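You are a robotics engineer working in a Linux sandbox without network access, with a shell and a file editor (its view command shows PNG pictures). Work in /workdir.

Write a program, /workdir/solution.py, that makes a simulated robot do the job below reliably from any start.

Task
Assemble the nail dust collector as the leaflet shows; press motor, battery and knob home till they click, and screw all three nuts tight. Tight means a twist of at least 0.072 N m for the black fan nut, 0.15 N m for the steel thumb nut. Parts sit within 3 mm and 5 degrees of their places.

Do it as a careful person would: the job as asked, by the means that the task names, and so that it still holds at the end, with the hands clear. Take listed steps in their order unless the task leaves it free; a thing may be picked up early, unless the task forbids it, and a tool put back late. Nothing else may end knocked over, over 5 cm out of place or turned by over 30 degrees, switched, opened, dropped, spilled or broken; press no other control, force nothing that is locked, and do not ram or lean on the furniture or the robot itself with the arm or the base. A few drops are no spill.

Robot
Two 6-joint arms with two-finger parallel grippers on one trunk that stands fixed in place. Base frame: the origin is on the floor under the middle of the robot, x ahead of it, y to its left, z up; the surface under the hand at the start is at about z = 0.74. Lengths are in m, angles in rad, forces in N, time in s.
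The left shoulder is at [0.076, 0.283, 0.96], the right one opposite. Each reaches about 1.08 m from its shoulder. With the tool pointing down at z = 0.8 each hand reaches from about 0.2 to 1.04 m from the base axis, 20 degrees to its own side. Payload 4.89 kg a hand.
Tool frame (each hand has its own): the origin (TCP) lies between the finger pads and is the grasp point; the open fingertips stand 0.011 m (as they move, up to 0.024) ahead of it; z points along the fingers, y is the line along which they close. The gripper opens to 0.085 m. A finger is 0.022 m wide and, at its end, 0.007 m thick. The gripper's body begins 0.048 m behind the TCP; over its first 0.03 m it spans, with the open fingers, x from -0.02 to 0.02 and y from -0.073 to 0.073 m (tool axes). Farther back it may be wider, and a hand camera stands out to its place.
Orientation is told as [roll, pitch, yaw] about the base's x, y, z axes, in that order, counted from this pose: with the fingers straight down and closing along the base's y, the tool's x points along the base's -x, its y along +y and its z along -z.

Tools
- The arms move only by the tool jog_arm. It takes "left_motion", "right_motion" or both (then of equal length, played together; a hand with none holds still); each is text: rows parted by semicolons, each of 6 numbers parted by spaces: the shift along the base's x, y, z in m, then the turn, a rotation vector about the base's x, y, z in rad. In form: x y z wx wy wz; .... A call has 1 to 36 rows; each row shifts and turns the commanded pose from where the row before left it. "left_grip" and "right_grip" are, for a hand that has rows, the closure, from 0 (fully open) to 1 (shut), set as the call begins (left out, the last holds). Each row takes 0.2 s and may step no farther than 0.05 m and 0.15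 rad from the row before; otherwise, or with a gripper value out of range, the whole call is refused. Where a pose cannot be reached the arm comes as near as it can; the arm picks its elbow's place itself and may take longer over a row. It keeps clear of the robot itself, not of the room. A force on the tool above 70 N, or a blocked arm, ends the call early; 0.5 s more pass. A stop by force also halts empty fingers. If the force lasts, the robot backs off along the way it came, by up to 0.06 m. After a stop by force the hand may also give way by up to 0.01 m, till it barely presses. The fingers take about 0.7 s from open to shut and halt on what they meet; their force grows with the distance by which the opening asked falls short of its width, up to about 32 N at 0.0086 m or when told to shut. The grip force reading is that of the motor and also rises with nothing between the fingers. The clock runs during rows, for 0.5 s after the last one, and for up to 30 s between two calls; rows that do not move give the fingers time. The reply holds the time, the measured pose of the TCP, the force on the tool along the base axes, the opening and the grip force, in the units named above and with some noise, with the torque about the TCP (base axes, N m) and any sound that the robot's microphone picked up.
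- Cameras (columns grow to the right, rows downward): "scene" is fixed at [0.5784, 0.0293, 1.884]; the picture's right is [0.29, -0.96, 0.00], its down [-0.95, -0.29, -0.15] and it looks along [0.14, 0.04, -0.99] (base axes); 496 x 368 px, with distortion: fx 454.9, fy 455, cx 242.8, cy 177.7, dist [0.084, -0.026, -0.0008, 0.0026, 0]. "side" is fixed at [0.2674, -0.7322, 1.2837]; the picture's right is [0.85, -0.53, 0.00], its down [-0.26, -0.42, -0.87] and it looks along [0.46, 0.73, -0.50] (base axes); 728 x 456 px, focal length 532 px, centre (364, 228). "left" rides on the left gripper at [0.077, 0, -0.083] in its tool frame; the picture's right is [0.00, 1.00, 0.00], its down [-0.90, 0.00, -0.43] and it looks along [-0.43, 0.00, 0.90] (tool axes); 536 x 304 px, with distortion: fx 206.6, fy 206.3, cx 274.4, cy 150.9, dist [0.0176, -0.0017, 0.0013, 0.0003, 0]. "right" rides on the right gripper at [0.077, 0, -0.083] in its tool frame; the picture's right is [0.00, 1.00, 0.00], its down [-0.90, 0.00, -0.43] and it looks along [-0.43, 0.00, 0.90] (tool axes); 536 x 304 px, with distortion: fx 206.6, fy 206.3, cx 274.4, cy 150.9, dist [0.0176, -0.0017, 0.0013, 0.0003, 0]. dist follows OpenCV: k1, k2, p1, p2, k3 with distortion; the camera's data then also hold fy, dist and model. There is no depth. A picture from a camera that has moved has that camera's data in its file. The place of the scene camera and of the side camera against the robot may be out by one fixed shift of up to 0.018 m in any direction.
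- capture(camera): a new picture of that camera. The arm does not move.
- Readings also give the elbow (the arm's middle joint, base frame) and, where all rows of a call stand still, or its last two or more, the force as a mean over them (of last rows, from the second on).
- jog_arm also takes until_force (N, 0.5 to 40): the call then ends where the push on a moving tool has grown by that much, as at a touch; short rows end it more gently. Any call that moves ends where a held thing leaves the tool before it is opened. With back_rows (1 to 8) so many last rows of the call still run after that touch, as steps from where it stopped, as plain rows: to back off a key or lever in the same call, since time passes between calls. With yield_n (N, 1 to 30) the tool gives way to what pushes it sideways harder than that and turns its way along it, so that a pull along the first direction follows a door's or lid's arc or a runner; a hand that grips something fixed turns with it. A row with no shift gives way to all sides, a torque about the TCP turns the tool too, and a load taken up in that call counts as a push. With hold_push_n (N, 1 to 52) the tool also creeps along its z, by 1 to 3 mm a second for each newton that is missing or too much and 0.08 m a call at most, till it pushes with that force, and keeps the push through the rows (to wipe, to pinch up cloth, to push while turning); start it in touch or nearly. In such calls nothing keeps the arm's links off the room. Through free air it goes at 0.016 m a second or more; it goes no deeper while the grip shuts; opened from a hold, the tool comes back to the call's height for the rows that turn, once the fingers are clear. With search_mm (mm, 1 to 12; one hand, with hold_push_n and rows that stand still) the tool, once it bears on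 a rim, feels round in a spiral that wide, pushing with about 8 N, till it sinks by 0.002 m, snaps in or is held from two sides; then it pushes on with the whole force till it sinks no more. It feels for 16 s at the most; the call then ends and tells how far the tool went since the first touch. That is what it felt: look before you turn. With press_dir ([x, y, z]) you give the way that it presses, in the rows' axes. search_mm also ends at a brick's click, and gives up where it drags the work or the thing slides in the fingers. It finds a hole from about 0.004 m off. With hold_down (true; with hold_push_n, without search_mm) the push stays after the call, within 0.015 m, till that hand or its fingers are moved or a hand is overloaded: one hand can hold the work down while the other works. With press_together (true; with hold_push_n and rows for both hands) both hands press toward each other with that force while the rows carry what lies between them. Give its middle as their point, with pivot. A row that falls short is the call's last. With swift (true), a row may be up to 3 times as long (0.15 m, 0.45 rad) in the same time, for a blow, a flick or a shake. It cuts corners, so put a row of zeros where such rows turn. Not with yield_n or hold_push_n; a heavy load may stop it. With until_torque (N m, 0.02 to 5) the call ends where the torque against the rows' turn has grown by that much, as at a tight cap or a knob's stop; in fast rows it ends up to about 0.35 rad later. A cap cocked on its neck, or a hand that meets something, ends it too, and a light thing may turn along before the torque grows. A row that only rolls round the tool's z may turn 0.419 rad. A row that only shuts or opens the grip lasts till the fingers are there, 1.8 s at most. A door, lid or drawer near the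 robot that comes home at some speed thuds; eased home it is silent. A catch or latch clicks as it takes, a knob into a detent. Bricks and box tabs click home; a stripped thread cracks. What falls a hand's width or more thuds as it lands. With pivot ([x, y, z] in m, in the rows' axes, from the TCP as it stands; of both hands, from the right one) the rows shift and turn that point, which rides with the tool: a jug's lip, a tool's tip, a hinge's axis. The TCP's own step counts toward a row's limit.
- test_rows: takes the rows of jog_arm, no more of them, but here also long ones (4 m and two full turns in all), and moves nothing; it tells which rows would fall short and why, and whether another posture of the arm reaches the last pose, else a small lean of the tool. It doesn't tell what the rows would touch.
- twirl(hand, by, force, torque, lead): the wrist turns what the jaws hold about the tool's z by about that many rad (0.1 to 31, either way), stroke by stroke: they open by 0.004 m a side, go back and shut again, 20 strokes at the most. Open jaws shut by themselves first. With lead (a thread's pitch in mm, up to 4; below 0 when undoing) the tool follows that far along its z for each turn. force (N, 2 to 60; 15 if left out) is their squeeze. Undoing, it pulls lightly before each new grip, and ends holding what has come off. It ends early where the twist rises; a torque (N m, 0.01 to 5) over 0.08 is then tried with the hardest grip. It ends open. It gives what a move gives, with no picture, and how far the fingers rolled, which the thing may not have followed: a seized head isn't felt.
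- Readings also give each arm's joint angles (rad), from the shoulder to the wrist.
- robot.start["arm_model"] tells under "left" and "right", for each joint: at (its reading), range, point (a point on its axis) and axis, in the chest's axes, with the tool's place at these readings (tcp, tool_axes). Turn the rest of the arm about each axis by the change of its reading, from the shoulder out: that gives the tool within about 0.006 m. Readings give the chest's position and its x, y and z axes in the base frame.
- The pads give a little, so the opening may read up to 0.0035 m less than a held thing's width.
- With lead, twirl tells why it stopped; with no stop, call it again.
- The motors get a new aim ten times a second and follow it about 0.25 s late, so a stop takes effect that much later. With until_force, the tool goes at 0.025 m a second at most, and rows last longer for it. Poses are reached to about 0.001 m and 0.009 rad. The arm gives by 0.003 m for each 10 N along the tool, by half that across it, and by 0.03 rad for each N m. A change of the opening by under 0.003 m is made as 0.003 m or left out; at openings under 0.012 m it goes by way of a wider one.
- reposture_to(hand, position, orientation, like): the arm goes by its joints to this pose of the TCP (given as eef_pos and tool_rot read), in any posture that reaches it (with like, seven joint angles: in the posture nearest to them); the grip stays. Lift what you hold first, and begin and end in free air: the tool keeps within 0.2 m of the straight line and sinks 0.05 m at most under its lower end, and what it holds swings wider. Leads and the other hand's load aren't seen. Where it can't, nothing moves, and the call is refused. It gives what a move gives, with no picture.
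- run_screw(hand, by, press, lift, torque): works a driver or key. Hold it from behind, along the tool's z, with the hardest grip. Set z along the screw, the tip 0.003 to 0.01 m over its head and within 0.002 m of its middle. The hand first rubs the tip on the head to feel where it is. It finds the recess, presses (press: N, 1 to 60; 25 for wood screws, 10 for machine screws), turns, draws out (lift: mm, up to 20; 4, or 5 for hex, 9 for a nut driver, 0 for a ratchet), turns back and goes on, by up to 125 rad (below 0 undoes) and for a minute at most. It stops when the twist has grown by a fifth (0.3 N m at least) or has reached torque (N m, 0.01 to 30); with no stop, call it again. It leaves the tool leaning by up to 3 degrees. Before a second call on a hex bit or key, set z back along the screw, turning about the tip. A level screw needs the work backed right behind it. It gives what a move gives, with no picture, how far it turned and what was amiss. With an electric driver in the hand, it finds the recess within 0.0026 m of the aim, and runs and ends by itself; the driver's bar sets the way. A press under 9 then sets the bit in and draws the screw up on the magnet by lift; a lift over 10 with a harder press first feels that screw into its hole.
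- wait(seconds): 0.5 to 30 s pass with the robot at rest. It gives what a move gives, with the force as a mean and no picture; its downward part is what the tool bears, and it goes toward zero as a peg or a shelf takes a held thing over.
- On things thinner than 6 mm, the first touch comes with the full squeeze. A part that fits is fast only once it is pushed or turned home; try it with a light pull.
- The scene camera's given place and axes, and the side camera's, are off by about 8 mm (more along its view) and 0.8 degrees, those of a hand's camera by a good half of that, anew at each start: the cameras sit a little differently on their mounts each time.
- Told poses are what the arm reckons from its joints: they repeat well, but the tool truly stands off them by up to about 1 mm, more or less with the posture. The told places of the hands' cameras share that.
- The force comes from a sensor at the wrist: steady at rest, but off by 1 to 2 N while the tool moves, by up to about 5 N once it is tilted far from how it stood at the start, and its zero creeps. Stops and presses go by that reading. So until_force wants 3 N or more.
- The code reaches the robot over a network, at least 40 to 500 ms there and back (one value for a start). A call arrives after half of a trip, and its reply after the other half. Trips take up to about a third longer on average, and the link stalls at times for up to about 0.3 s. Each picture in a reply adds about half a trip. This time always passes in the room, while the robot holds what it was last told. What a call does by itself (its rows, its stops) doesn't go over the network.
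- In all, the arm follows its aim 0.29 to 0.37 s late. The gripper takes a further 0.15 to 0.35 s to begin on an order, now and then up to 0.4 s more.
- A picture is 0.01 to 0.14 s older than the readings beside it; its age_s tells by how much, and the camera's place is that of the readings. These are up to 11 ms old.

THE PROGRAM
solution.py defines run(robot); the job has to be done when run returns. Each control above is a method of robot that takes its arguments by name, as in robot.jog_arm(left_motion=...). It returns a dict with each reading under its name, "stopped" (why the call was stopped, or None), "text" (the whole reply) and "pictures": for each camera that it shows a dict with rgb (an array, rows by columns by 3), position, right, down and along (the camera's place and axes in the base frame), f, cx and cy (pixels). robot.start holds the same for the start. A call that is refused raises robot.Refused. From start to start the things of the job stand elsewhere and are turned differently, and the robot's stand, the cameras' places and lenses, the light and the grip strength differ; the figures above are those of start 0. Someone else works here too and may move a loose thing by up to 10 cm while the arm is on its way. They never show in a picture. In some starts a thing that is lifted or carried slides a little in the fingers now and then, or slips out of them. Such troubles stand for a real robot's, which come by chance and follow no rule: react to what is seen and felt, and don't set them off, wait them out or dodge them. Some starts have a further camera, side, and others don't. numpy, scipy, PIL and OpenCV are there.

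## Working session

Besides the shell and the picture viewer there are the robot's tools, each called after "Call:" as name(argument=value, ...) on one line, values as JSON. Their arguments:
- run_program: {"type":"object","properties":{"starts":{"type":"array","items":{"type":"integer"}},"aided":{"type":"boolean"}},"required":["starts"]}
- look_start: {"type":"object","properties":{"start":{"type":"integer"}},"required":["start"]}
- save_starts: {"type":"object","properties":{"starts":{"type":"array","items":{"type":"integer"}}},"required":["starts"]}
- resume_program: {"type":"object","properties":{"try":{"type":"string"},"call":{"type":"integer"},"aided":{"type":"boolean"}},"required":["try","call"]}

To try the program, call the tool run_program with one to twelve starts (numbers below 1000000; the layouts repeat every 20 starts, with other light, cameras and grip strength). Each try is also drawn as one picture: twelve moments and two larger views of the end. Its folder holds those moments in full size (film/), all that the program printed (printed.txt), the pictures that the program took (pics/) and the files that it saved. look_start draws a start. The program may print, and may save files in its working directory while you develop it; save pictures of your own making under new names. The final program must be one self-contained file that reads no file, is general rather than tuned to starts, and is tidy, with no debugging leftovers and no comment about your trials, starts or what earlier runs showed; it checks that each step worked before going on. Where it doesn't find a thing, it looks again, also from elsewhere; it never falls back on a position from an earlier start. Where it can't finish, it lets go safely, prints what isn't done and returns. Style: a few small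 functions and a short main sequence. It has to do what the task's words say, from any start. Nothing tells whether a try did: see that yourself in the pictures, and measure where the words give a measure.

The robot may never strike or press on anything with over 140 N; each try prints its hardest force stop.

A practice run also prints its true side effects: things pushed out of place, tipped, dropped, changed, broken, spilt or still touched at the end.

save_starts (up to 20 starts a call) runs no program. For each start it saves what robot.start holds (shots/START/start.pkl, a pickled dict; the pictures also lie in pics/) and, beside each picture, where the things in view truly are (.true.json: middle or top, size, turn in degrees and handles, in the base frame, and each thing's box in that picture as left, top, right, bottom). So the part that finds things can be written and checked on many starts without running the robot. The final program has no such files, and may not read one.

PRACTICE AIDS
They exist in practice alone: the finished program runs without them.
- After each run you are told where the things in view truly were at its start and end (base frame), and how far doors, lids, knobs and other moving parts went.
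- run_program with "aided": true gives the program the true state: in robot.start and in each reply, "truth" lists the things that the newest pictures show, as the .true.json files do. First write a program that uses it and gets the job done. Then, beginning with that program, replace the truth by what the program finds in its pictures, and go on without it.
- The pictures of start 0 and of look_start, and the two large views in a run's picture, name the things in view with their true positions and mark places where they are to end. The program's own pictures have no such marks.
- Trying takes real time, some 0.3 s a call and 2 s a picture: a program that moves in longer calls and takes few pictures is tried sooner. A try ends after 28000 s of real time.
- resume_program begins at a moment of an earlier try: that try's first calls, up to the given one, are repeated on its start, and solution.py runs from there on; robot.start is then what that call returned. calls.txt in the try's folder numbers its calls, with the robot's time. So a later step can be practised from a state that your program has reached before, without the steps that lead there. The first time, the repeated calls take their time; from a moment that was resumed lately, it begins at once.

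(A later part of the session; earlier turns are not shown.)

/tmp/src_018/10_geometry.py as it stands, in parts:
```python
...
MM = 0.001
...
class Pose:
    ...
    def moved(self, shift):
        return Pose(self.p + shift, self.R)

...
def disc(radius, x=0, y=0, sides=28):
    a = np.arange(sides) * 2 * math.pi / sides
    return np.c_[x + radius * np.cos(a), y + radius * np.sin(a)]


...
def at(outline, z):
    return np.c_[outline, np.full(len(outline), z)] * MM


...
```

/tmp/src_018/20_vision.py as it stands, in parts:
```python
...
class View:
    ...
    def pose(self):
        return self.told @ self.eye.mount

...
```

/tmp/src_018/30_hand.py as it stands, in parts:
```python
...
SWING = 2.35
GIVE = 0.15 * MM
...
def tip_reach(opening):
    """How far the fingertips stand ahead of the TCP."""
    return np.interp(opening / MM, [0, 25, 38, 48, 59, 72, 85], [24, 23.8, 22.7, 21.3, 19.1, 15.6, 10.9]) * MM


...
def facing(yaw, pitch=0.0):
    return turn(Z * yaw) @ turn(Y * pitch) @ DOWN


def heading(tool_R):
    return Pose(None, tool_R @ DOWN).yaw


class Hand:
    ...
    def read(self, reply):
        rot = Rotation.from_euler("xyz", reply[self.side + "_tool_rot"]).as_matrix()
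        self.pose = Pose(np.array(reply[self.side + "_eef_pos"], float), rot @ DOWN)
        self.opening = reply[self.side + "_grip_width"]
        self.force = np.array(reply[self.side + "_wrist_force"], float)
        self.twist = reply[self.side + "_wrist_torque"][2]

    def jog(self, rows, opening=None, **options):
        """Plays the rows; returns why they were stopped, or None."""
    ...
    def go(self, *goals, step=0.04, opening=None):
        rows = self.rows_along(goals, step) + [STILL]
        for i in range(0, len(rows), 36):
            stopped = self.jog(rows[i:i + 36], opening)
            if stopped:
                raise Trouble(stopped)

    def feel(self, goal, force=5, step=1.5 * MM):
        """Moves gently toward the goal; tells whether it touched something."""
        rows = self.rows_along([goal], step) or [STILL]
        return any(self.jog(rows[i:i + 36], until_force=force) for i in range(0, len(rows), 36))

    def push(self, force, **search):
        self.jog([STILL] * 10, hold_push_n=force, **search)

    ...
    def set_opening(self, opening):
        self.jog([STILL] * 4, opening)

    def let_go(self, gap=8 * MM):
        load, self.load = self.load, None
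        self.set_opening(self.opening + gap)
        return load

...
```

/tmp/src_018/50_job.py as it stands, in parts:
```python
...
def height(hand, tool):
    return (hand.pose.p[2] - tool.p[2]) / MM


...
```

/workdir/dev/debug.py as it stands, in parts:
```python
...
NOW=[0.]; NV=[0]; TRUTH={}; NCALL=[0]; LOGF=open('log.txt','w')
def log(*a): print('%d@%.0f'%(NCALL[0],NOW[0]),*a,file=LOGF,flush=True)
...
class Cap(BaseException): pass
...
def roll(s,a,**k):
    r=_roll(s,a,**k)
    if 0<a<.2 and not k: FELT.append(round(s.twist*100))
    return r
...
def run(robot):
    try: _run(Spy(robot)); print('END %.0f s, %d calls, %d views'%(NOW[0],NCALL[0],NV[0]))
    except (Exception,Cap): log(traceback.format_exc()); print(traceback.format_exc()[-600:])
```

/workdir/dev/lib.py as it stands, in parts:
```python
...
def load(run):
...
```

```bash
cd /workdir; cat > dev/strokes.py <<'E'


# ================= development: compare ways of turning the fan nut
RNG=np.random.default_rng()
def screw(hand,step,tool):
    log('BEGIN',list(hand.sounds)); hits=[]
    top=tool.moved(Z*(step.meets+2)*MM); hand.go(Pose(np.r_[hand.aim.p[:2],top.p[2]],tool.R),step=2*MM)
    for d in np.vstack([[0,0,0],at(disc(1,sides=6),0),at(disc(1.8,sides=9),0)]):
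        hand.go(top.moved(d)); p0=hand.pose.p; t0=NOW[0]; hand.feel(tool.moved(d+Z*2*MM),force=4); h1=height(hand,tool); hand.push(5); h=height(hand,tool)
        log('PROBE',(p0-tool.p)[:2]*1e3,(hand.pose.p-tool.p)[:2]*1e3,'h %.1f %.1f'%(h1,h),'F',hand.force,list(hand.sounds),'t%.1f'%(NOW[0]-t0))
        if h<6.5: hits.append(hand.pose.p-tool.p)
        hand.go(Pose(np.r_[hand.aim.p[:2],top.p[2]],tool.R),step=3*MM)
    d=np.mean(hits,axis=0)*[1,1,0]; hand.go(top.moved(d)); hand.go(top.moved(d)); hand.feel(tool.moved(d+Z*2*MM))
    if height(hand,tool)>6.5: hand.push(5,search_mm=4)
    axis=hand.pose(hand.load.pose.p)
    grip=Pose(np.r_[axis[:2],tool(hand.load.pose.p)[2]+(step.tips+2.5)*MM+tip_reach(step.width*MM)],tool.R)
    for i in range(3):
        hand.jog([np.r_[-Z*3*MM,0,0,0]]); hand.roll(heading(hand.aim.R)+SWING,until_torque=0.08); pull=hand.force; hand.let_go()
        grip=grip.moved((pull-hand.force)*[1,1,0]*GIVE); hand.roll(heading(hand.aim.R)-SWING); hand.go(grip); hand.set_opening(0)
    side=1
    for i in range(64):
        if 'pop' in hand.sounds[-1:]: hand.push(30); hand.let_go(); hand.go(Pose(grip.p,facing(side*SWING))); hand.set_opening(0)
        if 'pop' in hand.sounds[-1:]: log('STAYS OUT')
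        hand.sounds.clear(); way=(i//2)%4; t0=NOW[0]; z0=hand.pose.p[2]; opt={}
        if way<2: hand.jog([np.r_[-Z*(3,6.5)[way]*MM,0,0,0]])
        else: opt=dict(hold_push_n=(10,18)[way-2])
        try: st=hand.roll(heading(hand.aim.R)+side*SWING,until_torque=0.08,**opt)
        except Trouble: st='refused'
        pull=hand.force; dz=hand.pose.p[2]-z0; t1=NOW[0]; tw=hand.twist; yaw=heading(hand.pose.R); hand.let_go()
        log('STROKE',way,side,'dz %.1f'%(dz*1e3),'F',pull-hand.force,'tw %.2f'%tw,'yaw %.2f'%yaw,'t %.1f'%(t1-t0),list(hand.sounds),'STOP' if st else '')
        grip=grip.moved((pull-hand.force)*[1,1,0]*GIVE*.5); side=-side
        hand.roll(heading(hand.aim.R)-side*SWING); hand.go(Pose(grip.p+np.r_[RNG.normal(0,.25*MM,2),0],facing(side*SWING))); hand.set_opening(0)
        if NOW[0]>950: break
    hand.let_go(); raise Cap()
E
./mk dev/debug.py dev/strokes.py
```

```text
(no output)
```

Call:
run_program(starts=[63,64,65,66,67,68,69,70,71,72,73,74], aided=true)

```text
start 63: the program ran to its end; ended at 969 s after 504 calls; force stops 0; side effects: none; picture: runs/019_start63/film.png
truly, at the start (base frame, m): dust collector housing middle [0.66, 0.077, 0.79], turned -84.0 degrees; fan impeller middle [0.735, 0.314, 0.761], turned -90.0 degrees; pleated filter middle [0.764, 0.461, 0.76], turned -70.0 degrees; copper grille middle [0.713, -0.15, 0.764], turned -90.0 degrees; wrist pad middle [0.742, -0.306, 0.762], turned 96.0 degrees; fan motor middle [0.593, 0.267, 0.77], turned 100.0 degrees; black fan nut middle [0.613, 0.434, 0.755], turned -179.0 degrees; steel thumb nut middle [0.59, -0.158, 0.754], turned 176.0 degrees; steel thumb nut middle [0.47, -0.229, 0.747], turned 97.0 degrees; battery pack middle [0.52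, -0.169, 0.767], turned -64.0 degrees; speed knob middle [0.601, 0.517, 0.754], turned 39.0 degrees; left dust collector parts board middle [0.673, 0.382, 0.744], turned -90.0 degrees; right dust collector parts board middle [0.673, -0.202, 0.744], turned -90.0 degrees
truly, at the end (base frame, m): dust collector housing middle [0.655, 0.08, 0.79], turned -82.0 degrees; fan impeller middle [0.648, 0.121, 0.769], turned 89.0 degrees; pleated filter middle [0.764, 0.461, 0.76], turned -70.0 degrees; copper grille middle [0.713, -0.15, 0.764], turned -90.0 degrees; wrist pad middle [0.742, -0.306, 0.762], turned 96.0 degrees; fan motor middle [0.649, 0.121, 0.77], turned 99.0 degrees; black fan nut middle [0.649, 0.121, 0.793], turned -41.0 degrees; steel thumb nut middle [0.59, -0.158, 0.754], turned 176.0 degrees; steel thumb nut middle [0.47, -0.229, 0.747], turned 97.0 degrees; battery pack middle [0.52, -0.169, 0.767], turned -64.0 degrees; speed knob middle [0.601, 0.517, 0.754], turned 39.0 degrees; dust collector leaflet middle [0.913, 0.09, 0.873], turned -90.0 degrees; left dust collector parts board middle [0.673, 0.382, 0.744], turned -90.0 degrees; right dust collector parts board middle [0.673, -0.202, 0.744], turned -90.0 degrees
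END %.0f s, %d calls, %d views'%(NOW[0],NCALL[0],NV[0]))
         ~~~~^^^^^^^^^^^^
  File "solution.py", line 1373, in run
    install(bench, step)
    ~~~~~~~^^^^^^^^^^^^^
  File "solution.py", line 1455, in g
    try: return f(*a,**k)
                ~^^^^^^^^
  File "solution.py", line 1416, in g
    t0=time.process_time(); r=f(*a,**k)
                              ~^^^^^^^^
  File "solution.py", line 1345, in install
    screw(hand, step, tool)
    ~~~~~^^^^^^^^^^^^^^^^^^
  File "solution.py", line 1497, in screw
    hand.let_go(); raise Cap()
                   ^^^^^^^^^^^
<run_path>.Cap

start 64: the program ran to its end; ended at 960 s after 543 calls; force stops 1, the hardest at 70 N; side effects: none; picture: runs/019_start64/film.png
truly, at the start (base frame, m): dust collector housing middle [0.599, -0.005, 0.79], turned -89.0 degrees; fan impeller middle [0.685, 0.214, 0.761], turned -90.0 degrees; pleated filter middle [0.762, 0.371, 0.759], turned -139.0 degrees; copper grille middle [0.663, -0.25, 0.764], turned -90.0 degrees; wrist pad middle [0.642, -0.419, 0.762], turned 161.0 degrees; fan motor middle [0.54, 0.375, 0.77], turned 83.0 degrees; black fan nut middle [0.589, 0.222, 0.755], turned -21.0 degrees; steel thumb nut middle [0.532, -0.329, 0.754], turned -50.0 degrees; steel thumb nut middle [0.439, -0.29, 0.747], turned 0.0 degrees; battery pack middle [0.538, -0.22, 0.77], turned 10.0 degrees; speed knob middle [0.614, 0.341, 0.756], turned 13.0 degrees; left dust collector parts board middle [0.623, 0.282, 0.744], turned -90.0 degrees; right dust collector parts board middle [0.623, -0.302, 0.744], turned -90.0 degrees; dust collector leaflet middle [0.876, -0.025, 0.873], turned -90.0 degrees
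truly, at the end (base frame, m): dust collector housing middle [0.594, -0.002, 0.79], turned -87.0 degrees; fan impeller middle [0.591, 0.04, 0.769], turned 58.0 degrees; pleated filter middle [0.762, 0.371, 0.759], turned -139.0 degrees; copper grille middle [0.663, -0.25, 0.764], turned -90.0 degrees; wrist pad middle [0.642, -0.419, 0.762], turned 161.0 degrees; fan motor middle [0.591, 0.04, 0.77], turned 93.0 degrees; black fan nut middle [0.591, 0.04, 0.793], turned -180.0 degrees; steel thumb nut middle [0.532, -0.329, 0.754], turned -50.0 degrees; steel thumb nut middle [0.439, -0.29, 0.747], turned 0.0 degrees; battery pack middle [0.538, -0.22, 0.77], turned 10.0 degrees; speed knob middle [0.614, 0.341, 0.756], turned 13.0 degrees; left dust collector parts board middle [0.623, 0.282, 0.744], turned -90.0 degrees; dust collector leaflet middle [0.876, -0.025, 0.873], turned -90.0 degrees; right dust collector parts board middle [0.623, -0.302, 0.744], turned -90.0 degrees
83@146 the motor slipped out; END %.0f s, %d calls, %d views'%(NOW[0],NCALL[0],NV[0]))
         ~~~~^^^^^^^^^^^^
  File "solution.py", line 1373, in run
    install(bench, step)
    ~~~~~~~^^^^^^^^^^^^^
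  File "solution.py", line 1455, in g
    try: return f(*a,**k)
                ~^^^^^^^^
  File "solution.py", line 1416, in g
    t0=time.process_time(); r=f(*a,**k)
                              ~^^^^^^^^
  File "solution.py", line 1345, in install
    screw(hand, step, tool)
    ~~~~~^^^^^^^^^^^^^^^^^^
  File "solution.py", line 1497, in screw
    hand.let_go(); raise Cap()
                   ^^^^^^^^^^^
<run_path>.Cap

start 65: the program ran to its end; ended at 954 s after 514 calls; force stops 0; side effects: none; picture: runs/019_start65/film.png
truly, at the start (base frame, m): dust collector housing middle [0.672, 0.056, 0.79], turned -91.0 degrees; fan impeller middle [0.71, 0.284, 0.761], turned 2.0 degrees; pleated filter middle [0.773, 0.447, 0.76], turned 49.0 degrees; copper grille middle [0.713, -0.2, 0.764], turned -90.0 degrees; wrist pad middle [0.747, -0.385, 0.762], turned 144.0 degrees; fan motor middle [0.623, 0.435, 0.77], turned -76.0 degrees; black fan nut middle [0.593, 0.211, 0.755], turned -99.0 degrees; steel thumb nut middle [0.421, -0.249, 0.747], turned 55.0 degrees; steel thumb nut middle [0.535, -0.233, 0.751], turned -76.0 degrees; battery pack middle [0.499, -0.374, 0.759], turned 6.0 degrees; speed knob middle [0.61, 0.26, 0.756], turned -90.0 degrees; left dust collector parts board middle [0.673, 0.332, 0.744], turned -90.0 degrees; right dust collector parts board middle [0.673, -0.252, 0.744], turned -90.0 degrees
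truly, at the end (base frame, m): dust collector housing middle [0.666, 0.059, 0.79], turned -88.0 degrees; fan impeller middle [0.664, 0.101, 0.769], turned -19.0 degrees; pleated filter middle [0.773, 0.447, 0.76], turned 49.0 degrees; copper grille middle [0.713, -0.2, 0.764], turned -90.0 degrees; wrist pad middle [0.747, -0.385, 0.762], turned 144.0 degrees; fan motor middle [0.664, 0.101, 0.77], turned -88.0 degrees; black fan nut middle [0.664, 0.101, 0.793], turned -89.0 degrees; steel thumb nut middle [0.421, -0.249, 0.747], turned 55.0 degrees; steel thumb nut middle [0.535, -0.233, 0.751], turned -76.0 degrees; battery pack middle [0.499, -0.374, 0.759], turned 6.0 degrees; speed knob middle [0.61, 0.26, 0.756], turned -90.0 degrees; left dust collector parts board middle [0.673, 0.332, 0.744], turned -90.0 degrees; dust collector leaflet middle [0.933, 0.05, 0.873], turned -91.0 degrees; right dust collector parts board middle [0.673, -0.252, 0.744], turned -90.0 degrees
END %.0f s, %d calls, %d views'%(NOW[0],NCALL[0],NV[0]))
         ~~~~^^^^^^^^^^^^
  File "solution.py", line 1373, in run
    install(bench, step)
    ~~~~~~~^^^^^^^^^^^^^
  File "solution.py", line 1455, in g
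    try: return f(*a,**k)
                ~^^^^^^^^
  File "solution.py", line 1416, in g
    t0=time.process_time(); r=f(*a,**k)
                              ~^^^^^^^^
  File "solution.py", line 1345, in install
    screw(hand, step, tool)
    ~~~~~^^^^^^^^^^^^^^^^^^
  File "solution.py", line 1497, in screw
    hand.let_go(); raise Cap()
                   ^^^^^^^^^^^
<run_path>.Cap

start 66: the program ran to its end; ended at 954 s after 501 calls; force stops 0; side effects: none; picture: runs/019_start66/film.png
truly, at the start (base frame, m): dust collector housing middle [0.648, -0.026, 0.79], turned -92.0 degrees; fan impeller middle [0.723, 0.21, 0.761], turned -89.0 degrees; pleated filter middle [0.732, 0.381, 0.76], turned -131.0 degrees; copper grille middle [0.713, -0.25, 0.764], turned -90.0 degrees; wrist pad middle [0.76, -0.438, 0.762], turned 146.0 degrees; fan motor middle [0.604, 0.284, 0.77], turned -12.0 degrees; black fan nut middle [0.626, 0.149, 0.755], turned -12.0 degrees; steel thumb nut middle [0.417, -0.239, 0.747], turned 93.0 degrees; steel thumb nut middle [0.465, -0.228, 0.747], turned 65.0 degrees; battery pack middle [0.571, -0.456, 0.766], turned 83.0 degrees; speed knob middle [0.573, 0.401, 0.756], turned -77.0 degrees; left dust collector parts board middle [0.66, 0.277, 0.744], turned -89.0 degrees; right dust collector parts board middle [0.673, -0.302, 0.744], turned -90.0 degrees; dust collector leaflet middle [0.926, -0.018, 0.873], turned -89.0 degrees
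truly, at the end (base frame, m): dust collector housing middle [0.645, -0.023, 0.79], turned -90.0 degrees; fan impeller middle [0.645, 0.019, 0.769], turned 66.0 degrees; pleated filter middle [0.732, 0.381, 0.76], turned -131.0 degrees; copper grille middle [0.713, -0.25, 0.764], turned -90.0 degrees; wrist pad middle [0.76, -0.438, 0.762], turned 146.0 degrees; fan motor middle [0.645, 0.019, 0.769], turned 1.0 degrees; black fan nut middle [0.645, 0.019, 0.794], turned 179.0 degrees; steel thumb nut middle [0.417, -0.239, 0.747], turned 93.0 degrees; steel thumb nut middle [0.465, -0.228, 0.747], turned 65.0 degrees; battery pack middle [0.571, -0.456, 0.766], turned 83.0 degrees; speed knob middle [0.573, 0.401, 0.756], turned -77.0 degrees; left dust collector parts board middle [0.66, 0.277, 0.744], turned -89.0 degrees; dust collector leaflet middle [0.926, -0.018, 0.873], turned -89.0 degrees; right dust collector parts board middle [0.673, -0.302, 0.744], turned -90.0 degrees
END %.0f s, %d calls, %d views'%(NOW[0],NCALL[0],NV[0]))
         ~~~~^^^^^^^^^^^^
  File "solution.py", line 1373, in run
    install(bench, step)
    ~~~~~~~^^^^^^^^^^^^^
  File "solution.py", line 1455, in g
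    try: return f(*a,**k)
                ~^^^^^^^^
  File "solution.py", line 1416, in g
    t0=time.process_time(); r=f(*a,**k)
                              ~^^^^^^^^
  File "solution.py", line 1345, in install
    screw(hand, step, tool)
    ~~~~~^^^^^^^^^^^^^^^^^^
  File "solution.py", line 1497, in screw
    hand.let_go(); raise Cap()
                   ^^^^^^^^^^^
<run_path>.Cap

start 67: the program ran to its end; ended at 960 s after 483 calls; force stops 0; side effects: none; picture: runs/019_start67/film.png
truly, at the start (base frame, m): dust collector housing middle [0.631, 0.0, 0.79], turned -81.0 degrees; fan impeller middle [0.678, 0.21, 0.761], turned -90.0 degrees; pleated filter middle [0.747, 0.386, 0.76], turned -29.0 degrees; copper grille middle [0.663, -0.25, 0.764], turned -90.0 degrees; wrist pad middle [0.727, -0.442, 0.761], turned -27.0 degrees; fan motor middle [0.542, 0.423, 0.767], turned -9.0 degrees; black fan nut middle [0.603, 0.376, 0.755], turned -53.0 degrees; steel thumb nut middle [0.533, -0.291, 0.754], turned 13.0 degrees; steel thumb nut middle [0.484, -0.288, 0.751], turned -121.0 degrees; battery pack middle [0.436, -0.454, 0.762], turned 43.0 degrees; speed knob middle [0.576, 0.224, 0.756], turned 131.0 degrees; left dust collector parts board middle [0.616, 0.277, 0.744], turned -90.0 degrees; right dust collector parts board middle [0.623, -0.302, 0.744], turned -90.0 degrees; square teal gel bottle middle [0.744, -0.322, 1.5], turned -90.0 degrees
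truly, at the end (base frame, m): dust collector housing middle [0.626, 0.002, 0.79], turned -79.0 degrees; fan impeller middle [0.618, 0.044, 0.769], turned -85.0 degrees; pleated filter middle [0.747, 0.386, 0.76], turned -29.0 degrees; copper grille middle [0.663, -0.25, 0.764], turned -90.0 degrees; wrist pad middle [0.727, -0.442, 0.761], turned -27.0 degrees; fan motor middle [0.618, 0.043, 0.769], turned -79.0 degrees; black fan nut middle [0.618, 0.043, 0.793], turned 165.0 degrees; steel thumb nut middle [0.533, -0.291, 0.754], turned 13.0 degrees; steel thumb nut middle [0.484, -0.288, 0.751], turned -121.0 degrees; battery pack middle [0.436, -0.454, 0.762], turned 43.0 degrees; speed knob middle [0.576, 0.224, 0.756], turned 131.0 degrees; left dust collector parts board middle [0.616, 0.277, 0.744], turned -90.0 degrees; dust collector leaflet middle [0.87, -0.006, 0.873], turned -92.0 degrees; right dust collector parts board middle [0.623, -0.302, 0.744], turned -90.0 degrees
END %.0f s, %d calls, %d views'%(NOW[0],NCALL[0],NV[0]))
         ~~~~^^^^^^^^^^^^
  File "solution.py", line 1373, in run
    install(bench, step)
    ~~~~~~~^^^^^^^^^^^^^
  File "solution.py", line 1455, in g
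    try: return f(*a,**k)
                ~^^^^^^^^
  File "solution.py", line 1416, in g
    t0=time.process_time(); r=f(*a,**k)
                              ~^^^^^^^^
  File "solution.py", line 1345, in install
    screw(hand, step, tool)
    ~~~~~^^^^^^^^^^^^^^^^^^
  File "solution.py", line 1497, in screw
    hand.let_go(); raise Cap()
                   ^^^^^^^^^^^
<run_path>.Cap

start 68: the program ran to its end; ended at 960 s after 542 calls; force stops 0; side effects: none; picture: runs/019_start68/film.png
truly, at the start (base frame, m): dust collector housing middle [0.625, -0.013, 0.79], turned -87.0 degrees; fan impeller middle [0.664, 0.186, 0.761], turned -67.0 degrees; pleated filter middle [0.682, 0.36, 0.76], turned -116.0 degrees; copper grille middle [0.646, -0.243, 0.764], turned -89.0 degrees; wrist pad middle [0.659, -0.4, 0.762], turned 15.0 degrees; fan motor middle [0.539, 0.329, 0.77], turned -111.0 degrees; black fan nut middle [0.561, 0.252, 0.755], turned -30.0 degrees; steel thumb nut middle [0.433, -0.335, 0.747], turned 145.0 degrees; steel thumb nut middle [0.491, -0.306, 0.754], turned 150.0 degrees; battery pack middle [0.456, -0.394, 0.767], turned 88.0 degrees; speed knob middle [0.541, 0.208, 0.756], turned -89.0 degrees; left dust collector parts board middle [0.616, 0.279, 0.744], turned -89.0 degrees; right dust collector parts board middle [0.606, -0.296, 0.744], turned -89.0 degrees; dust collector leaflet middle [0.872, -0.1, 0.873], turned -90.0 degrees
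truly, at the end (base frame, m): dust collector housing middle [0.619, -0.009, 0.79], turned -85.0 degrees; fan impeller middle [0.615, 0.033, 0.769], turned -33.0 degrees; pleated filter middle [0.682, 0.36, 0.76], turned -116.0 degrees; copper grille middle [0.646, -0.243, 0.764], turned -89.0 degrees; wrist pad middle [0.659, -0.4, 0.762], turned 15.0 degrees; fan motor middle [0.615, 0.033, 0.77], turned -85.0 degrees; black fan nut middle [0.615, 0.033, 0.792], turned 89.0 degrees; steel thumb nut middle [0.433, -0.335, 0.747], turned 145.0 degrees; steel thumb nut middle [0.491, -0.306, 0.754], turned 150.0 degrees; battery pack middle [0.456, -0.394, 0.767], turned 88.0 degrees; speed knob middle [0.541, 0.208, 0.756], turned -89.0 degrees; left dust collector parts board middle [0.616, 0.279, 0.744], turned -89.0 degrees; dust collector leaflet middle [0.872, -0.1, 0.873], turned -90.0 degrees; right dust collector parts board middle [0.606, -0.296, 0.744], turned -89.0 degrees
END %.0f s, %d calls, %d views'%(NOW[0],NCALL[0],NV[0]))
         ~~~~^^^^^^^^^^^^
  File "solution.py", line 1373, in run
    install(bench, step)
    ~~~~~~~^^^^^^^^^^^^^
  File "solution.py", line 1455, in g
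    try: return f(*a,**k)
                ~^^^^^^^^
  File "solution.py", line 1416, in g
    t0=time.process_time(); r=f(*a,**k)
                              ~^^^^^^^^
  File "solution.py", line 1345, in install
    screw(hand, step, tool)
    ~~~~~^^^^^^^^^^^^^^^^^^
  File "solution.py", line 1497, in screw
    hand.let_go(); raise Cap()
                   ^^^^^^^^^^^
<run_path>.Cap

start 69: the program ran to its end; ended at 957 s after 493 calls; force stops 0; side effects: none; picture: runs/019_start69/film.png
truly, at the start (base frame, m): dust collector housing middle [0.707, -0.027, 0.79], turned -87.0 degrees; fan impeller middle [0.785, 0.214, 0.761], turned -90.0 degrees; pleated filter middle [0.827, 0.422, 0.759], turned -85.0 degrees; copper grille middle [0.754, -0.248, 0.764], turned -177.0 degrees; wrist pad middle [0.795, -0.435, 0.762], turned -128.0 degrees; fan motor middle [0.682, 0.309, 0.77], turned -178.0 degrees; black fan nut middle [0.64, 0.419, 0.751], turned -43.0 degrees; steel thumb nut middle [0.63, -0.337, 0.754], turned 138.0 degrees; steel thumb nut middle [0.585, -0.391, 0.751], turned 49.0 degrees; battery pack middle [0.623, -0.465, 0.766], turned 27.0 degrees; speed knob middle [0.674, 0.163, 0.756], turned -95.0 degrees; left dust collector parts board middle [0.723, 0.282, 0.744], turned -90.0 degrees; right dust collector parts board middle [0.723, -0.302, 0.744], turned -90.0 degrees
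truly, at the end (base frame, m): dust collector housing middle [0.701, -0.024, 0.79], turned -85.0 degrees; fan impeller middle [0.698, 0.018, 0.769], turned -132.0 degrees; pleated filter middle [0.827, 0.422, 0.759], turned -85.0 degrees; copper grille middle [0.754, -0.248, 0.764], turned -177.0 degrees; wrist pad middle [0.795, -0.435, 0.762], turned -128.0 degrees; fan motor middle [0.698, 0.017, 0.77], turned -175.0 degrees; black fan nut middle [0.698, 0.017, 0.791], turned -178.0 degrees; steel thumb nut middle [0.63, -0.337, 0.754], turned 138.0 degrees; steel thumb nut middle [0.585, -0.391, 0.751], turned 49.0 degrees; battery pack middle [0.623, -0.465, 0.766], turned 27.0 degrees; speed knob middle [0.674, 0.163, 0.756], turned -95.0 degrees; dust collector leaflet middle [0.975, -0.01, 0.873], turned -90.0 degrees; left dust collector parts board middle [0.723, 0.282, 0.744], turned -90.0 degrees; right dust collector parts board middle [0.723, -0.302, 0.744], turned -90.0 degrees
END %.0f s, %d calls, %d views'%(NOW[0],NCALL[0],NV[0]))
         ~~~~^^^^^^^^^^^^
  File "solution.py", line 1373, in run
    install(bench, step)
    ~~~~~~~^^^^^^^^^^^^^
  File "solution.py", line 1455, in g
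    try: return f(*a,**k)
                ~^^^^^^^^
  File "solution.py", line 1416, in g
    t0=time.process_time(); r=f(*a,**k)
                              ~^^^^^^^^
  File "solution.py", line 1345, in install
    screw(hand, step, tool)
    ~~~~~^^^^^^^^^^^^^^^^^^
  File "solution.py", line 1497, in screw
    hand.let_go(); raise Cap()
                   ^^^^^^^^^^^
<run_path>.Cap

start 70: the program ran to its end; ended at 962 s after 528 calls; force stops 0; side effects: none; picture: runs/019_start70/film.png
truly, at the start (base frame, m): dust collector housing middle [0.629, -0.018, 0.79], turned -93.0 degrees; fan impeller middle [0.561, 0.232, 0.761], turned -20.0 degrees; pleated filter middle [0.745, 0.366, 0.76], turned 117.0 degrees; copper grille middle [0.663, -0.25, 0.764], turned -90.0 degrees; wrist pad middle [0.75, -0.405, 0.762], turned 24.0 degrees; fan motor middle [0.57, 0.347, 0.77], turned 37.0 degrees; black fan nut middle [0.623, 0.396, 0.755], turned 171.0 degrees; steel thumb nut middle [0.453, -0.456, 0.747], turned -171.0 degrees; steel thumb nut middle [0.547, -0.252, 0.754], turned -167.0 degrees; battery pack middle [0.431, -0.238, 0.762], turned 84.0 degrees; speed knob middle [0.627, 0.325, 0.756], turned 91.0 degrees; left dust collector parts board middle [0.623, 0.282, 0.744], turned -90.0 degrees; right dust collector parts board middle [0.623, -0.302, 0.744], turned -90.0 degrees; dust collector leaflet middle [0.88, -0.023, 0.873], turned -90.0 degrees
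truly, at the end (base frame, m): dust collector housing middle [0.623, -0.013, 0.79], turned -90.0 degrees; fan impeller middle [0.623, 0.029, 0.769], turned 75.0 degrees; pleated filter middle [0.745, 0.366, 0.76], turned 117.0 degrees; copper grille middle [0.663, -0.25, 0.764], turned -90.0 degrees; wrist pad middle [0.75, -0.405, 0.762], turned 24.0 degrees; fan motor middle [0.623, 0.029, 0.77], turned -1.0 degrees; black fan nut middle [0.623, 0.029, 0.793], turned 157.0 degrees; steel thumb nut middle [0.453, -0.456, 0.747], turned -171.0 degrees; steel thumb nut middle [0.547, -0.252, 0.754], turned -167.0 degrees; battery pack middle [0.431, -0.238, 0.762], turned 84.0 degrees; speed knob middle [0.627, 0.325, 0.756], turned 91.0 degrees; dust collector leaflet middle [0.88, -0.023, 0.873], turned -90.0 degrees; left dust collector parts board middle [0.623, 0.282, 0.744], turned -90.0 degrees; right dust collector parts board middle [0.623, -0.302, 0.744], turned -90.0 degrees
END %.0f s, %d calls, %d views'%(NOW[0],NCALL[0],NV[0]))
         ~~~~^^^^^^^^^^^^
  File "solution.py", line 1373, in run
    install(bench, step)
    ~~~~~~~^^^^^^^^^^^^^
  File "solution.py", line 1455, in g
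    try: return f(*a,**k)
                ~^^^^^^^^
  File "solution.py", line 1416, in g
    t0=time.process_time(); r=f(*a,**k)
                              ~^^^^^^^^
  File "solution.py", line 1345, in install
    screw(hand, step, tool)
    ~~~~~^^^^^^^^^^^^^^^^^^
  File "solution.py", line 1497, in screw
    hand.let_go(); raise Cap()
                   ^^^^^^^^^^^
<run_path>.Cap

start 71: the program ran to its end; ended at 962 s after 511 calls; force stops 0; side effects: none; picture: runs/019_start71/film.png
truly, at the start (base frame, m): dust collector housing middle [0.6, -0.03, 0.79], turned -88.0 degrees; fan impeller middle [0.691, 0.185, 0.761], turned 11.0 degrees; pleated filter middle [0.684, 0.404, 0.76], turned -41.0 degrees; copper grille middle [0.656, -0.244, 0.764], turned -89.0 degrees; wrist pad middle [0.643, -0.402, 0.762], turned 168.0 degrees; fan motor middle [0.547, 0.352, 0.77], turned -90.0 degrees; black fan nut middle [0.58, 0.243, 0.755], turned -134.0 degrees; steel thumb nut middle [0.501, -0.234, 0.754], turned -1.0 degrees; steel thumb nut middle [0.509, -0.432, 0.753], turned -89.0 degrees; battery pack middle [0.378, -0.267, 0.762], turned -3.0 degrees; speed knob middle [0.571, 0.182, 0.756], turned 156.0 degrees; right dust collector parts board middle [0.617, -0.296, 0.744], turned -89.0 degrees; left dust collector parts board middle [0.622, 0.282, 0.744], turned -90.0 degrees; dust collector leaflet middle [0.883, -0.026, 0.873], turned -89.0 degrees
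truly, at the end (base frame, m): dust collector housing middle [0.596, -0.028, 0.79], turned -86.0 degrees; fan impeller middle [0.594, 0.013, 0.769], turned -87.0 degrees; pleated filter middle [0.684, 0.404, 0.76], turned -41.0 degrees; copper grille middle [0.656, -0.244, 0.764], turned -89.0 degrees; wrist pad middle [0.643, -0.402, 0.762], turned 168.0 degrees; fan motor middle [0.594, 0.014, 0.77], turned -88.0 degrees; black fan nut middle [0.594, 0.014, 0.793], turned 135.0 degrees; steel thumb nut middle [0.501, -0.234, 0.754], turned -1.0 degrees; steel thumb nut middle [0.509, -0.432, 0.753], turned -89.0 degrees; battery pack middle [0.378, -0.267, 0.762], turned -3.0 degrees; speed knob middle [0.571, 0.182, 0.756], turned 156.0 degrees; left dust collector parts board middle [0.622, 0.282, 0.744], turned -90.0 degrees; dust collector leaflet middle [0.883, -0.026, 0.873], turned -89.0 degrees; right dust collector parts board middle [0.617, -0.296, 0.744], turned -89.0 degrees
145@267 the housing is not where it was; END %.0f s, %d calls, %d views'%(NOW[0],NCALL[0],NV[0]))
         ~~~~^^^^^^^^^^^^
  File "solution.py", line 1373, in run
    install(bench, step)
    ~~~~~~~^^^^^^^^^^^^^
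  File "solution.py", line 1455, in g
    try: return f(*a,**k)
                ~^^^^^^^^
  File "solution.py", line 1416, in g
    t0=time.process_time(); r=f(*a,**k)
                              ~^^^^^^^^
  File "solution.py", line 1345, in install
    screw(hand, step, tool)
    ~~~~~^^^^^^^^^^^^^^^^^^
  File "solution.py", line 1497, in screw
    hand.let_go(); raise Cap()
                   ^^^^^^^^^^^
<run_path>.Cap

start 72: the program ran to its end; ended at 953 s after 484 calls; force stops 0; side effects: none; picture: runs/019_start72/film.png
truly, at the start (base frame, m): dust collector housing middle [0.67, 0.033, 0.79], turned -84.0 degrees; fan impeller middle [0.735, 0.264, 0.761], turned -90.0 degrees; pleated filter middle [0.801, 0.445, 0.76], turned -53.0 degrees; copper grille middle [0.713, -0.2, 0.764], turned -90.0 degrees; wrist pad middle [0.712, -0.391, 0.761], turned 93.0 degrees; fan motor middle [0.598, 0.447, 0.77], turned -11.0 degrees; black fan nut middle [0.637, 0.356, 0.755], turned 28.0 degrees; steel thumb nut middle [0.467, -0.226, 0.747], turned -147.0 degrees; steel thumb nut middle [0.537, -0.332, 0.752], turned -83.0 degrees; battery pack middle [0.567, -0.407, 0.766], turned 79.0 degrees; speed knob middle [0.59, 0.34, 0.756], turned -2.0 degrees; right dust collector parts board middle [0.673, -0.252, 0.744], turned -90.0 degrees; left dust collector parts board middle [0.673, 0.332, 0.744], turned -90.0 degrees; square teal gel bottle middle [0.794, -0.272, 1.5], turned -90.0 degrees; square brown gel bottle middle [0.794, -0.334, 1.5], turned -90.0 degrees; right polish display parts board middle [0.898, -0.232, 1.464], turned -90.0 degrees
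truly, at the end (base frame, m): dust collector housing middle [0.665, 0.038, 0.79], turned -82.0 degrees; fan impeller middle [0.659, 0.08, 0.769], turned -98.0 degrees; pleated filter middle [0.801, 0.445, 0.76], turned -53.0 degrees; copper grille middle [0.713, -0.2, 0.764], turned -90.0 degrees; wrist pad middle [0.712, -0.391, 0.761], turned 93.0 degrees; fan motor middle [0.659, 0.079, 0.769], turned 8.0 degrees; black fan nut middle [0.659, 0.08, 0.794], turned -67.0 degrees; steel thumb nut middle [0.467, -0.226, 0.747], turned -147.0 degrees; steel thumb nut middle [0.537, -0.332, 0.752], turned -83.0 degrees; battery pack middle [0.567, -0.407, 0.766], turned 79.0 degrees; speed knob middle [0.59, 0.34, 0.756], turned -2.0 degrees; left dust collector parts board middle [0.673, 0.332, 0.744], turned -90.0 degrees; dust collector leaflet middle [0.935, 0.05, 0.873], turned -90.0 degrees; right dust collector parts board middle [0.673, -0.252, 0.744], turned -90.0 degrees
END %.0f s, %d calls, %d views'%(NOW[0],NCALL[0],NV[0]))
         ~~~~^^^^^^^^^^^^
  File "solution.py", line 1373, in run
    install(bench, step)
    ~~~~~~~^^^^^^^^^^^^^
  File "solution.py", line 1455, in g
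    try: return f(*a,**k)
                ~^^^^^^^^
  File "solution.py", line 1416, in g
    t0=time.process_time(); r=f(*a,**k)
                              ~^^^^^^^^
  File "solution.py", line 1345, in install
    screw(hand, step, tool)
    ~~~~~^^^^^^^^^^^^^^^^^^
  File "solution.py", line 1497, in screw
    hand.let_go(); raise Cap()
                   ^^^^^^^^^^^
<run_path>.Cap

start 73: the program ran to its end; ended at 958 s after 463 calls; force stops 0; side effects: none; picture: runs/019_start73/film.png
truly, at the start (base frame, m): dust collector housing middle [0.67, -0.021, 0.79], turned -95.0 degrees; fan impeller middle [0.723, 0.214, 0.761], turned -92.0 degrees; pleated filter middle [0.779, 0.405, 0.76], turned -179.0 degrees; copper grille middle [0.713, -0.25, 0.764], turned -90.0 degrees; wrist pad middle [0.698, -0.441, 0.761], turned 99.0 degrees; fan motor middle [0.589, 0.414, 0.77], turned -113.0 degrees; black fan nut middle [0.626, 0.313, 0.755], turned -116.0 degrees; steel thumb nut middle [0.498, -0.24, 0.747], turned 79.0 degrees; steel thumb nut middle [0.567, -0.423, 0.754], turned 28.0 degrees; battery pack middle [0.41, -0.259, 0.762], turned -6.0 degrees; speed knob middle [0.615, 0.204, 0.756], turned -179.0 degrees; right dust collector parts board middle [0.673, -0.302, 0.744], turned -90.0 degrees; left dust collector parts board middle [0.664, 0.284, 0.744], turned -92.0 degrees
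truly, at the end (base frame, m): dust collector housing middle [0.663, -0.017, 0.79], turned -92.0 degrees; fan impeller middle [0.664, 0.025, 0.769], turned -177.0 degrees; pleated filter middle [0.779, 0.405, 0.76], turned -179.0 degrees; copper grille middle [0.713, -0.25, 0.764], turned -90.0 degrees; wrist pad middle [0.698, -0.441, 0.761], turned 99.0 degrees; fan motor middle [0.664, 0.025, 0.77], turned -92.0 degrees; black fan nut middle [0.664, 0.025, 0.79], turned -7.0 degrees; steel thumb nut middle [0.498, -0.24, 0.747], turned 79.0 degrees; steel thumb nut middle [0.567, -0.423, 0.754], turned 28.0 degrees; battery pack middle [0.41, -0.259, 0.762], turned -6.0 degrees; speed knob middle [0.615, 0.204, 0.756], turned -179.0 degrees; dust collector leaflet middle [0.918, 0.019, 0.873], turned -91.0 degrees; left dust collector parts board middle [0.664, 0.284, 0.744], turned -92.0 degrees; right dust collector parts board middle [0.673, -0.302, 0.744], turned -90.0 degrees
END %.0f s, %d calls, %d views'%(NOW[0],NCALL[0],NV[0]))
         ~~~~^^^^^^^^^^^^
  File "solution.py", line 1373, in run
    install(bench, step)
    ~~~~~~~^^^^^^^^^^^^^
  File "solution.py", line 1455, in g
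    try: return f(*a,**k)
                ~^^^^^^^^
  File "solution.py", line 1416, in g
    t0=time.process_time(); r=f(*a,**k)
                              ~^^^^^^^^
  File "solution.py", line 1345, in install
    screw(hand, step, tool)
    ~~~~~^^^^^^^^^^^^^^^^^^
  File "solution.py", line 1497, in screw
    hand.let_go(); raise Cap()
                   ^^^^^^^^^^^
<run_path>.Cap

start 74: the program ran to its end; ended at 958 s after 494 calls; force stops 0; side effects: none; picture: runs/019_start74/film.png
truly, at the start (base frame, m): dust collector housing middle [0.653, 0.054, 0.79], turned -89.0 degrees; fan impeller middle [0.716, 0.254, 0.761], turned -95.0 degrees; pleated filter middle [0.806, 0.444, 0.76], turned 64.0 degrees; copper grille middle [0.713, -0.2, 0.764], turned -90.0 degrees; wrist pad middle [0.773, -0.365, 0.762], turned 8.0 degrees; fan motor middle [0.595, 0.459, 0.77], turned 102.0 degrees; black fan nut middle [0.634, 0.27, 0.755], turned -130.0 degrees; steel thumb nut middle [0.492, -0.348, 0.747], turned -32.0 degrees; steel thumb nut middle [0.465, -0.399, 0.747], turned 108.0 degrees; battery pack middle [0.484, -0.166, 0.762], turned -153.0 degrees; speed knob middle [0.672, 0.429, 0.756], turned 49.0 degrees; left dust collector parts board middle [0.66, 0.327, 0.744], turned -95.0 degrees; right dust collector parts board middle [0.673, -0.252, 0.744], turned -90.0 degrees; dust collector leaflet middle [0.923, 0.114, 0.873], turned -89.0 degrees
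truly, at the end (base frame, m): dust collector housing middle [0.646, 0.057, 0.79], turned -86.0 degrees; fan impeller middle [0.643, 0.099, 0.769], turned 160.0 degrees; pleated filter middle [0.806, 0.444, 0.76], turned 64.0 degrees; copper grille middle [0.713, -0.2, 0.764], turned -90.0 degrees; wrist pad middle [0.773, -0.365, 0.762], turned 8.0 degrees; fan motor middle [0.643, 0.099, 0.77], turned 94.0 degrees; black fan nut middle [0.643, 0.099, 0.794], turned 44.0 degrees; steel thumb nut middle [0.492, -0.348, 0.747], turned -32.0 degrees; steel thumb nut middle [0.465, -0.399, 0.747], turned 108.0 degrees; battery pack middle [0.484, -0.166, 0.762], turned -153.0 degrees; speed knob middle [0.672, 0.429, 0.756], turned 49.0 degrees; left dust collector parts board middle [0.66, 0.327, 0.744], turned -95.0 degrees; dust collector leaflet middle [0.923, 0.114, 0.873], turned -89.0 degrees; right dust collector parts board middle [0.673, -0.252, 0.744], turned -90.0 degrees
END %.0f s, %d calls, %d views'%(NOW[0],NCALL[0],NV[0]))
         ~~~~^^^^^^^^^^^^
  File "solution.py", line 1373, in run
    install(bench, step)
    ~~~~~~~^^^^^^^^^^^^^
  File "solution.py", line 1455, in g
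    try: return f(*a,**k)
                ~^^^^^^^^
  File "solution.py", line 1416, in g
    t0=time.process_time(); r=f(*a,**k)
                              ~^^^^^^^^
  File "solution.py", line 1345, in install
    screw(hand, step, tool)
    ~~~~~^^^^^^^^^^^^^^^^^^
  File "solution.py", line 1497, in screw
    hand.let_go(); raise Cap()
                   ^^^^^^^^^^^
<run_path>.Cap
```

```bash
cd /workdir; sed -i "s/except (Exception,Cap): log(traceback.format_exc()); print(traceback.format_exc()\[-600:\])/except Cap: log('CAP'); print('CAP')\n    except Exception: log(traceback.format_exc()); print(traceback.format_exc()[-600:])/" dev/debug.py; cat > /tmp/st.py <<'E'
import re,glob,sys,numpy as np,collections
np.set_printoptions(suppress=True,precision=1,linewidth=170)
S=collections.defaultdict(list)
for run in sorted(glob.glob('/workdir/runs/%s_*'%sys.argv[1])):
    t=open(run+'/log.txt').read(); P=[]
    for m in re.finditer(r'STROKE (\d) (-?1) dz (\S+) F \[(.*?)\] tw (\S+) yaw (\S+) t (\S+) (\[.*?\]) ?(STOP)?',t):
        F=np.array(m.group(4).split(),float); S[m.group(1),m.group(2)].append((float(m.group(3)),np.hypot(*F[:2]),F[2],abs(float(m.group(5))),float(m.group(7)),'pop' in m.group(8),bool(m.group(9))))
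    for m in re.finditer(r'PROBE \[(.*?)\] \[(.*?)\] h (\S+) (\S+) F \[(.*?)\] (\[.*?\]) t(\S+)',t):
        P.append((*np.array(m.group(1).split(),float),float(m.group(3)),float(m.group(4)),m.group(6).count('pop'),float(m.group(7))))
    P=np.array(P); h1=P[:,2]<6.5; h2=P[:,3]<6.5
    print(run[-2:],''.join('#' if a else '+' if b else '.' for a,b in zip(h1,h2)),'centre',P[h2,:2].mean(0),'pops',P[[0,-1],4],'t',P[:,5].mean().round(1),'miss h',P[~h2,3].mean().round(1),'hit h',P[h2,3].mean().round(1),'stays',t.count('STAYS OUT'))
for k in sorted(S):
    a=np.array(S[k]); print(k,len(a),'dz %.1f lat %.1f fz %.1f tw %.3f t %.1f'%tuple(a[:,:5].mean(0)),'pops',int(a[:,5].sum()),'stops',int(a[:,6].sum()))
E
python3 /tmp/st.py 019; grep -n -B4 -A3 "force on the tool\|70 N\|blocked" runs/019_start64/log.txt | cut -c1-250 | head -30
```

```text
63 #.++#....+#..... centre [-0.1  1.1] pops [0. 0.] t 4.3 miss h 9.0 hit h 4.4 stays 3
64 +######+#+##.... centre [0.1 0.4] pops [1. 1.] t 4.2 miss h 8.2 hit h 5.4 stays 4
65 #.##+.....++.... centre [-0.3  0.5] pops [0. 0.] t 4.2 miss h 8.5 hit h 4.0 stays 2
66 #+###+##+##+..+. centre [0.1 0.3] pops [0. 1.] t 4.4 miss h 8.3 hit h 5.4 stays 1
67 ...#......+..... centre [-0.9  1.2] pops [1. 1.] t 4.5 miss h 7.2 hit h 6.4 stays 0
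68 #+###+#++#+#.... centre [0.1 0.5] pops [1. 1.] t 4.1 miss h 7.8 hit h 5.4 stays 1
69 #.+####.####++.. centre [-0.4  0.2] pops [0. 1.] t 4.6 miss h 7.8 hit h 5.0 stays 0
70 #.+#+....+##.... centre [-0.4  0.9] pops [0. 0.] t 4.2 miss h 8.7 hit h 4.2 stays 1
71 ...####+..+###.. centre [-0.7  0. ] pops [1. 1.] t 4.4 miss h 7.0 hit h 4.9 stays 1
72 #+##+....+#..... centre [0.  0.8] pops [0. 0.] t 4.4 miss h 8.8 hit h 4.2 stays 0
73 #+##.......#.... centre [-0.   0.6] pops [0. 1.] t 4.6 miss h 8.5 hit h 4.1 stays 1
74 ++###......#.... centre [-0.1  0.5] pops [0. 0.] t 4.4 miss h 8.6 hit h 3.8 stays 0
('0', '-1') 71 dz 0.2 lat 2.5 fz 7.2 tw 0.019 t 4.4 pops 5 stops 3
('0', '1') 73 dz -0.4 lat 1.9 fz 4.0 tw 0.029 t 4.1 pops 5 stops 30
('1', '-1') 70 dz 0.2 lat 3.7 fz 14.5 tw 0.023 t 4.3 pops 2 stops 2
('1', '1') 71 dz -0.9 lat 3.6 fz 11.9 tw 0.014 t 4.3 pops 5 stops 2
('2', '-1') 65 dz 0.3 lat 2.5 fz 9.7 tw 0.017 t 3.6 pops 5 stops 4
('2', '1') 66 dz -0.8 lat 2.6 fz 9.7 tw 0.013 t 3.8 pops 1 stops 0
('3', '-1') 61 dz -1.0 lat 3.8 fz 13.1 tw 0.031 t 3.0 pops 3 stops 17
('3', '1') 63 dz -1.0 lat 2.2 fz 7.6 tw 0.022 t 2.9 pops 2 stops 39
186-448@785     l {'until_torque': 0.08, 'hold_push_n': 18} [593.3  38.  806.3] yaw -2.35 F [-5.6  0.3 18.4] T [ 1. 11.  3.] w 19.6 ff 24  
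187-449@788 STROKE 3 1 dz -1.2 F [-5.1  0.1 18.2] tw 0.03 yaw -2.35 t 4.0 [] 
188-453@795     l {'until_torque': 0.08, 'hold_push_n': 18} [592.7  38.4 806.6] yaw 2.35 F [-2.7 -0.9 17.5] T [-2. 10. -2.] w 19.6 ff 23  
189-454@798 STROKE 3 -1 dz 0.0 F [-2.6 -1.4 17.2] tw -0.02 yaw 2.35 t 3.8 [] 
190:457@801     l {} [592.4  39.2 806.3] yaw 2.35 F [-1.8  0.4  1.5] T [6. 1. 1.] w 19.6 ff 23  r4 the force on the tool passed its limit at 70 N (the readings are from after the stop); the commanded pose i
191-459@803     l {'until_torque': 0.08} [592.5  39.2 806.4] yaw 2.33 F [-1.1  0.4  0.8] T [-2. -2. -6.] w 19.6 ff 24  r2 torque
192-460@805 STROKE 0 1 dz 0.1 F [-0.7  0.2  0.6] tw -0.06 yaw 2.33 t 1.7 [] STOP
193-463@811     l {} [592.3  38.9 811.1] yaw -2.35 F [-1.2  2.5  0.5] T [20.  8. -3.] w 19.6 ff 24 HEARD pop 
```

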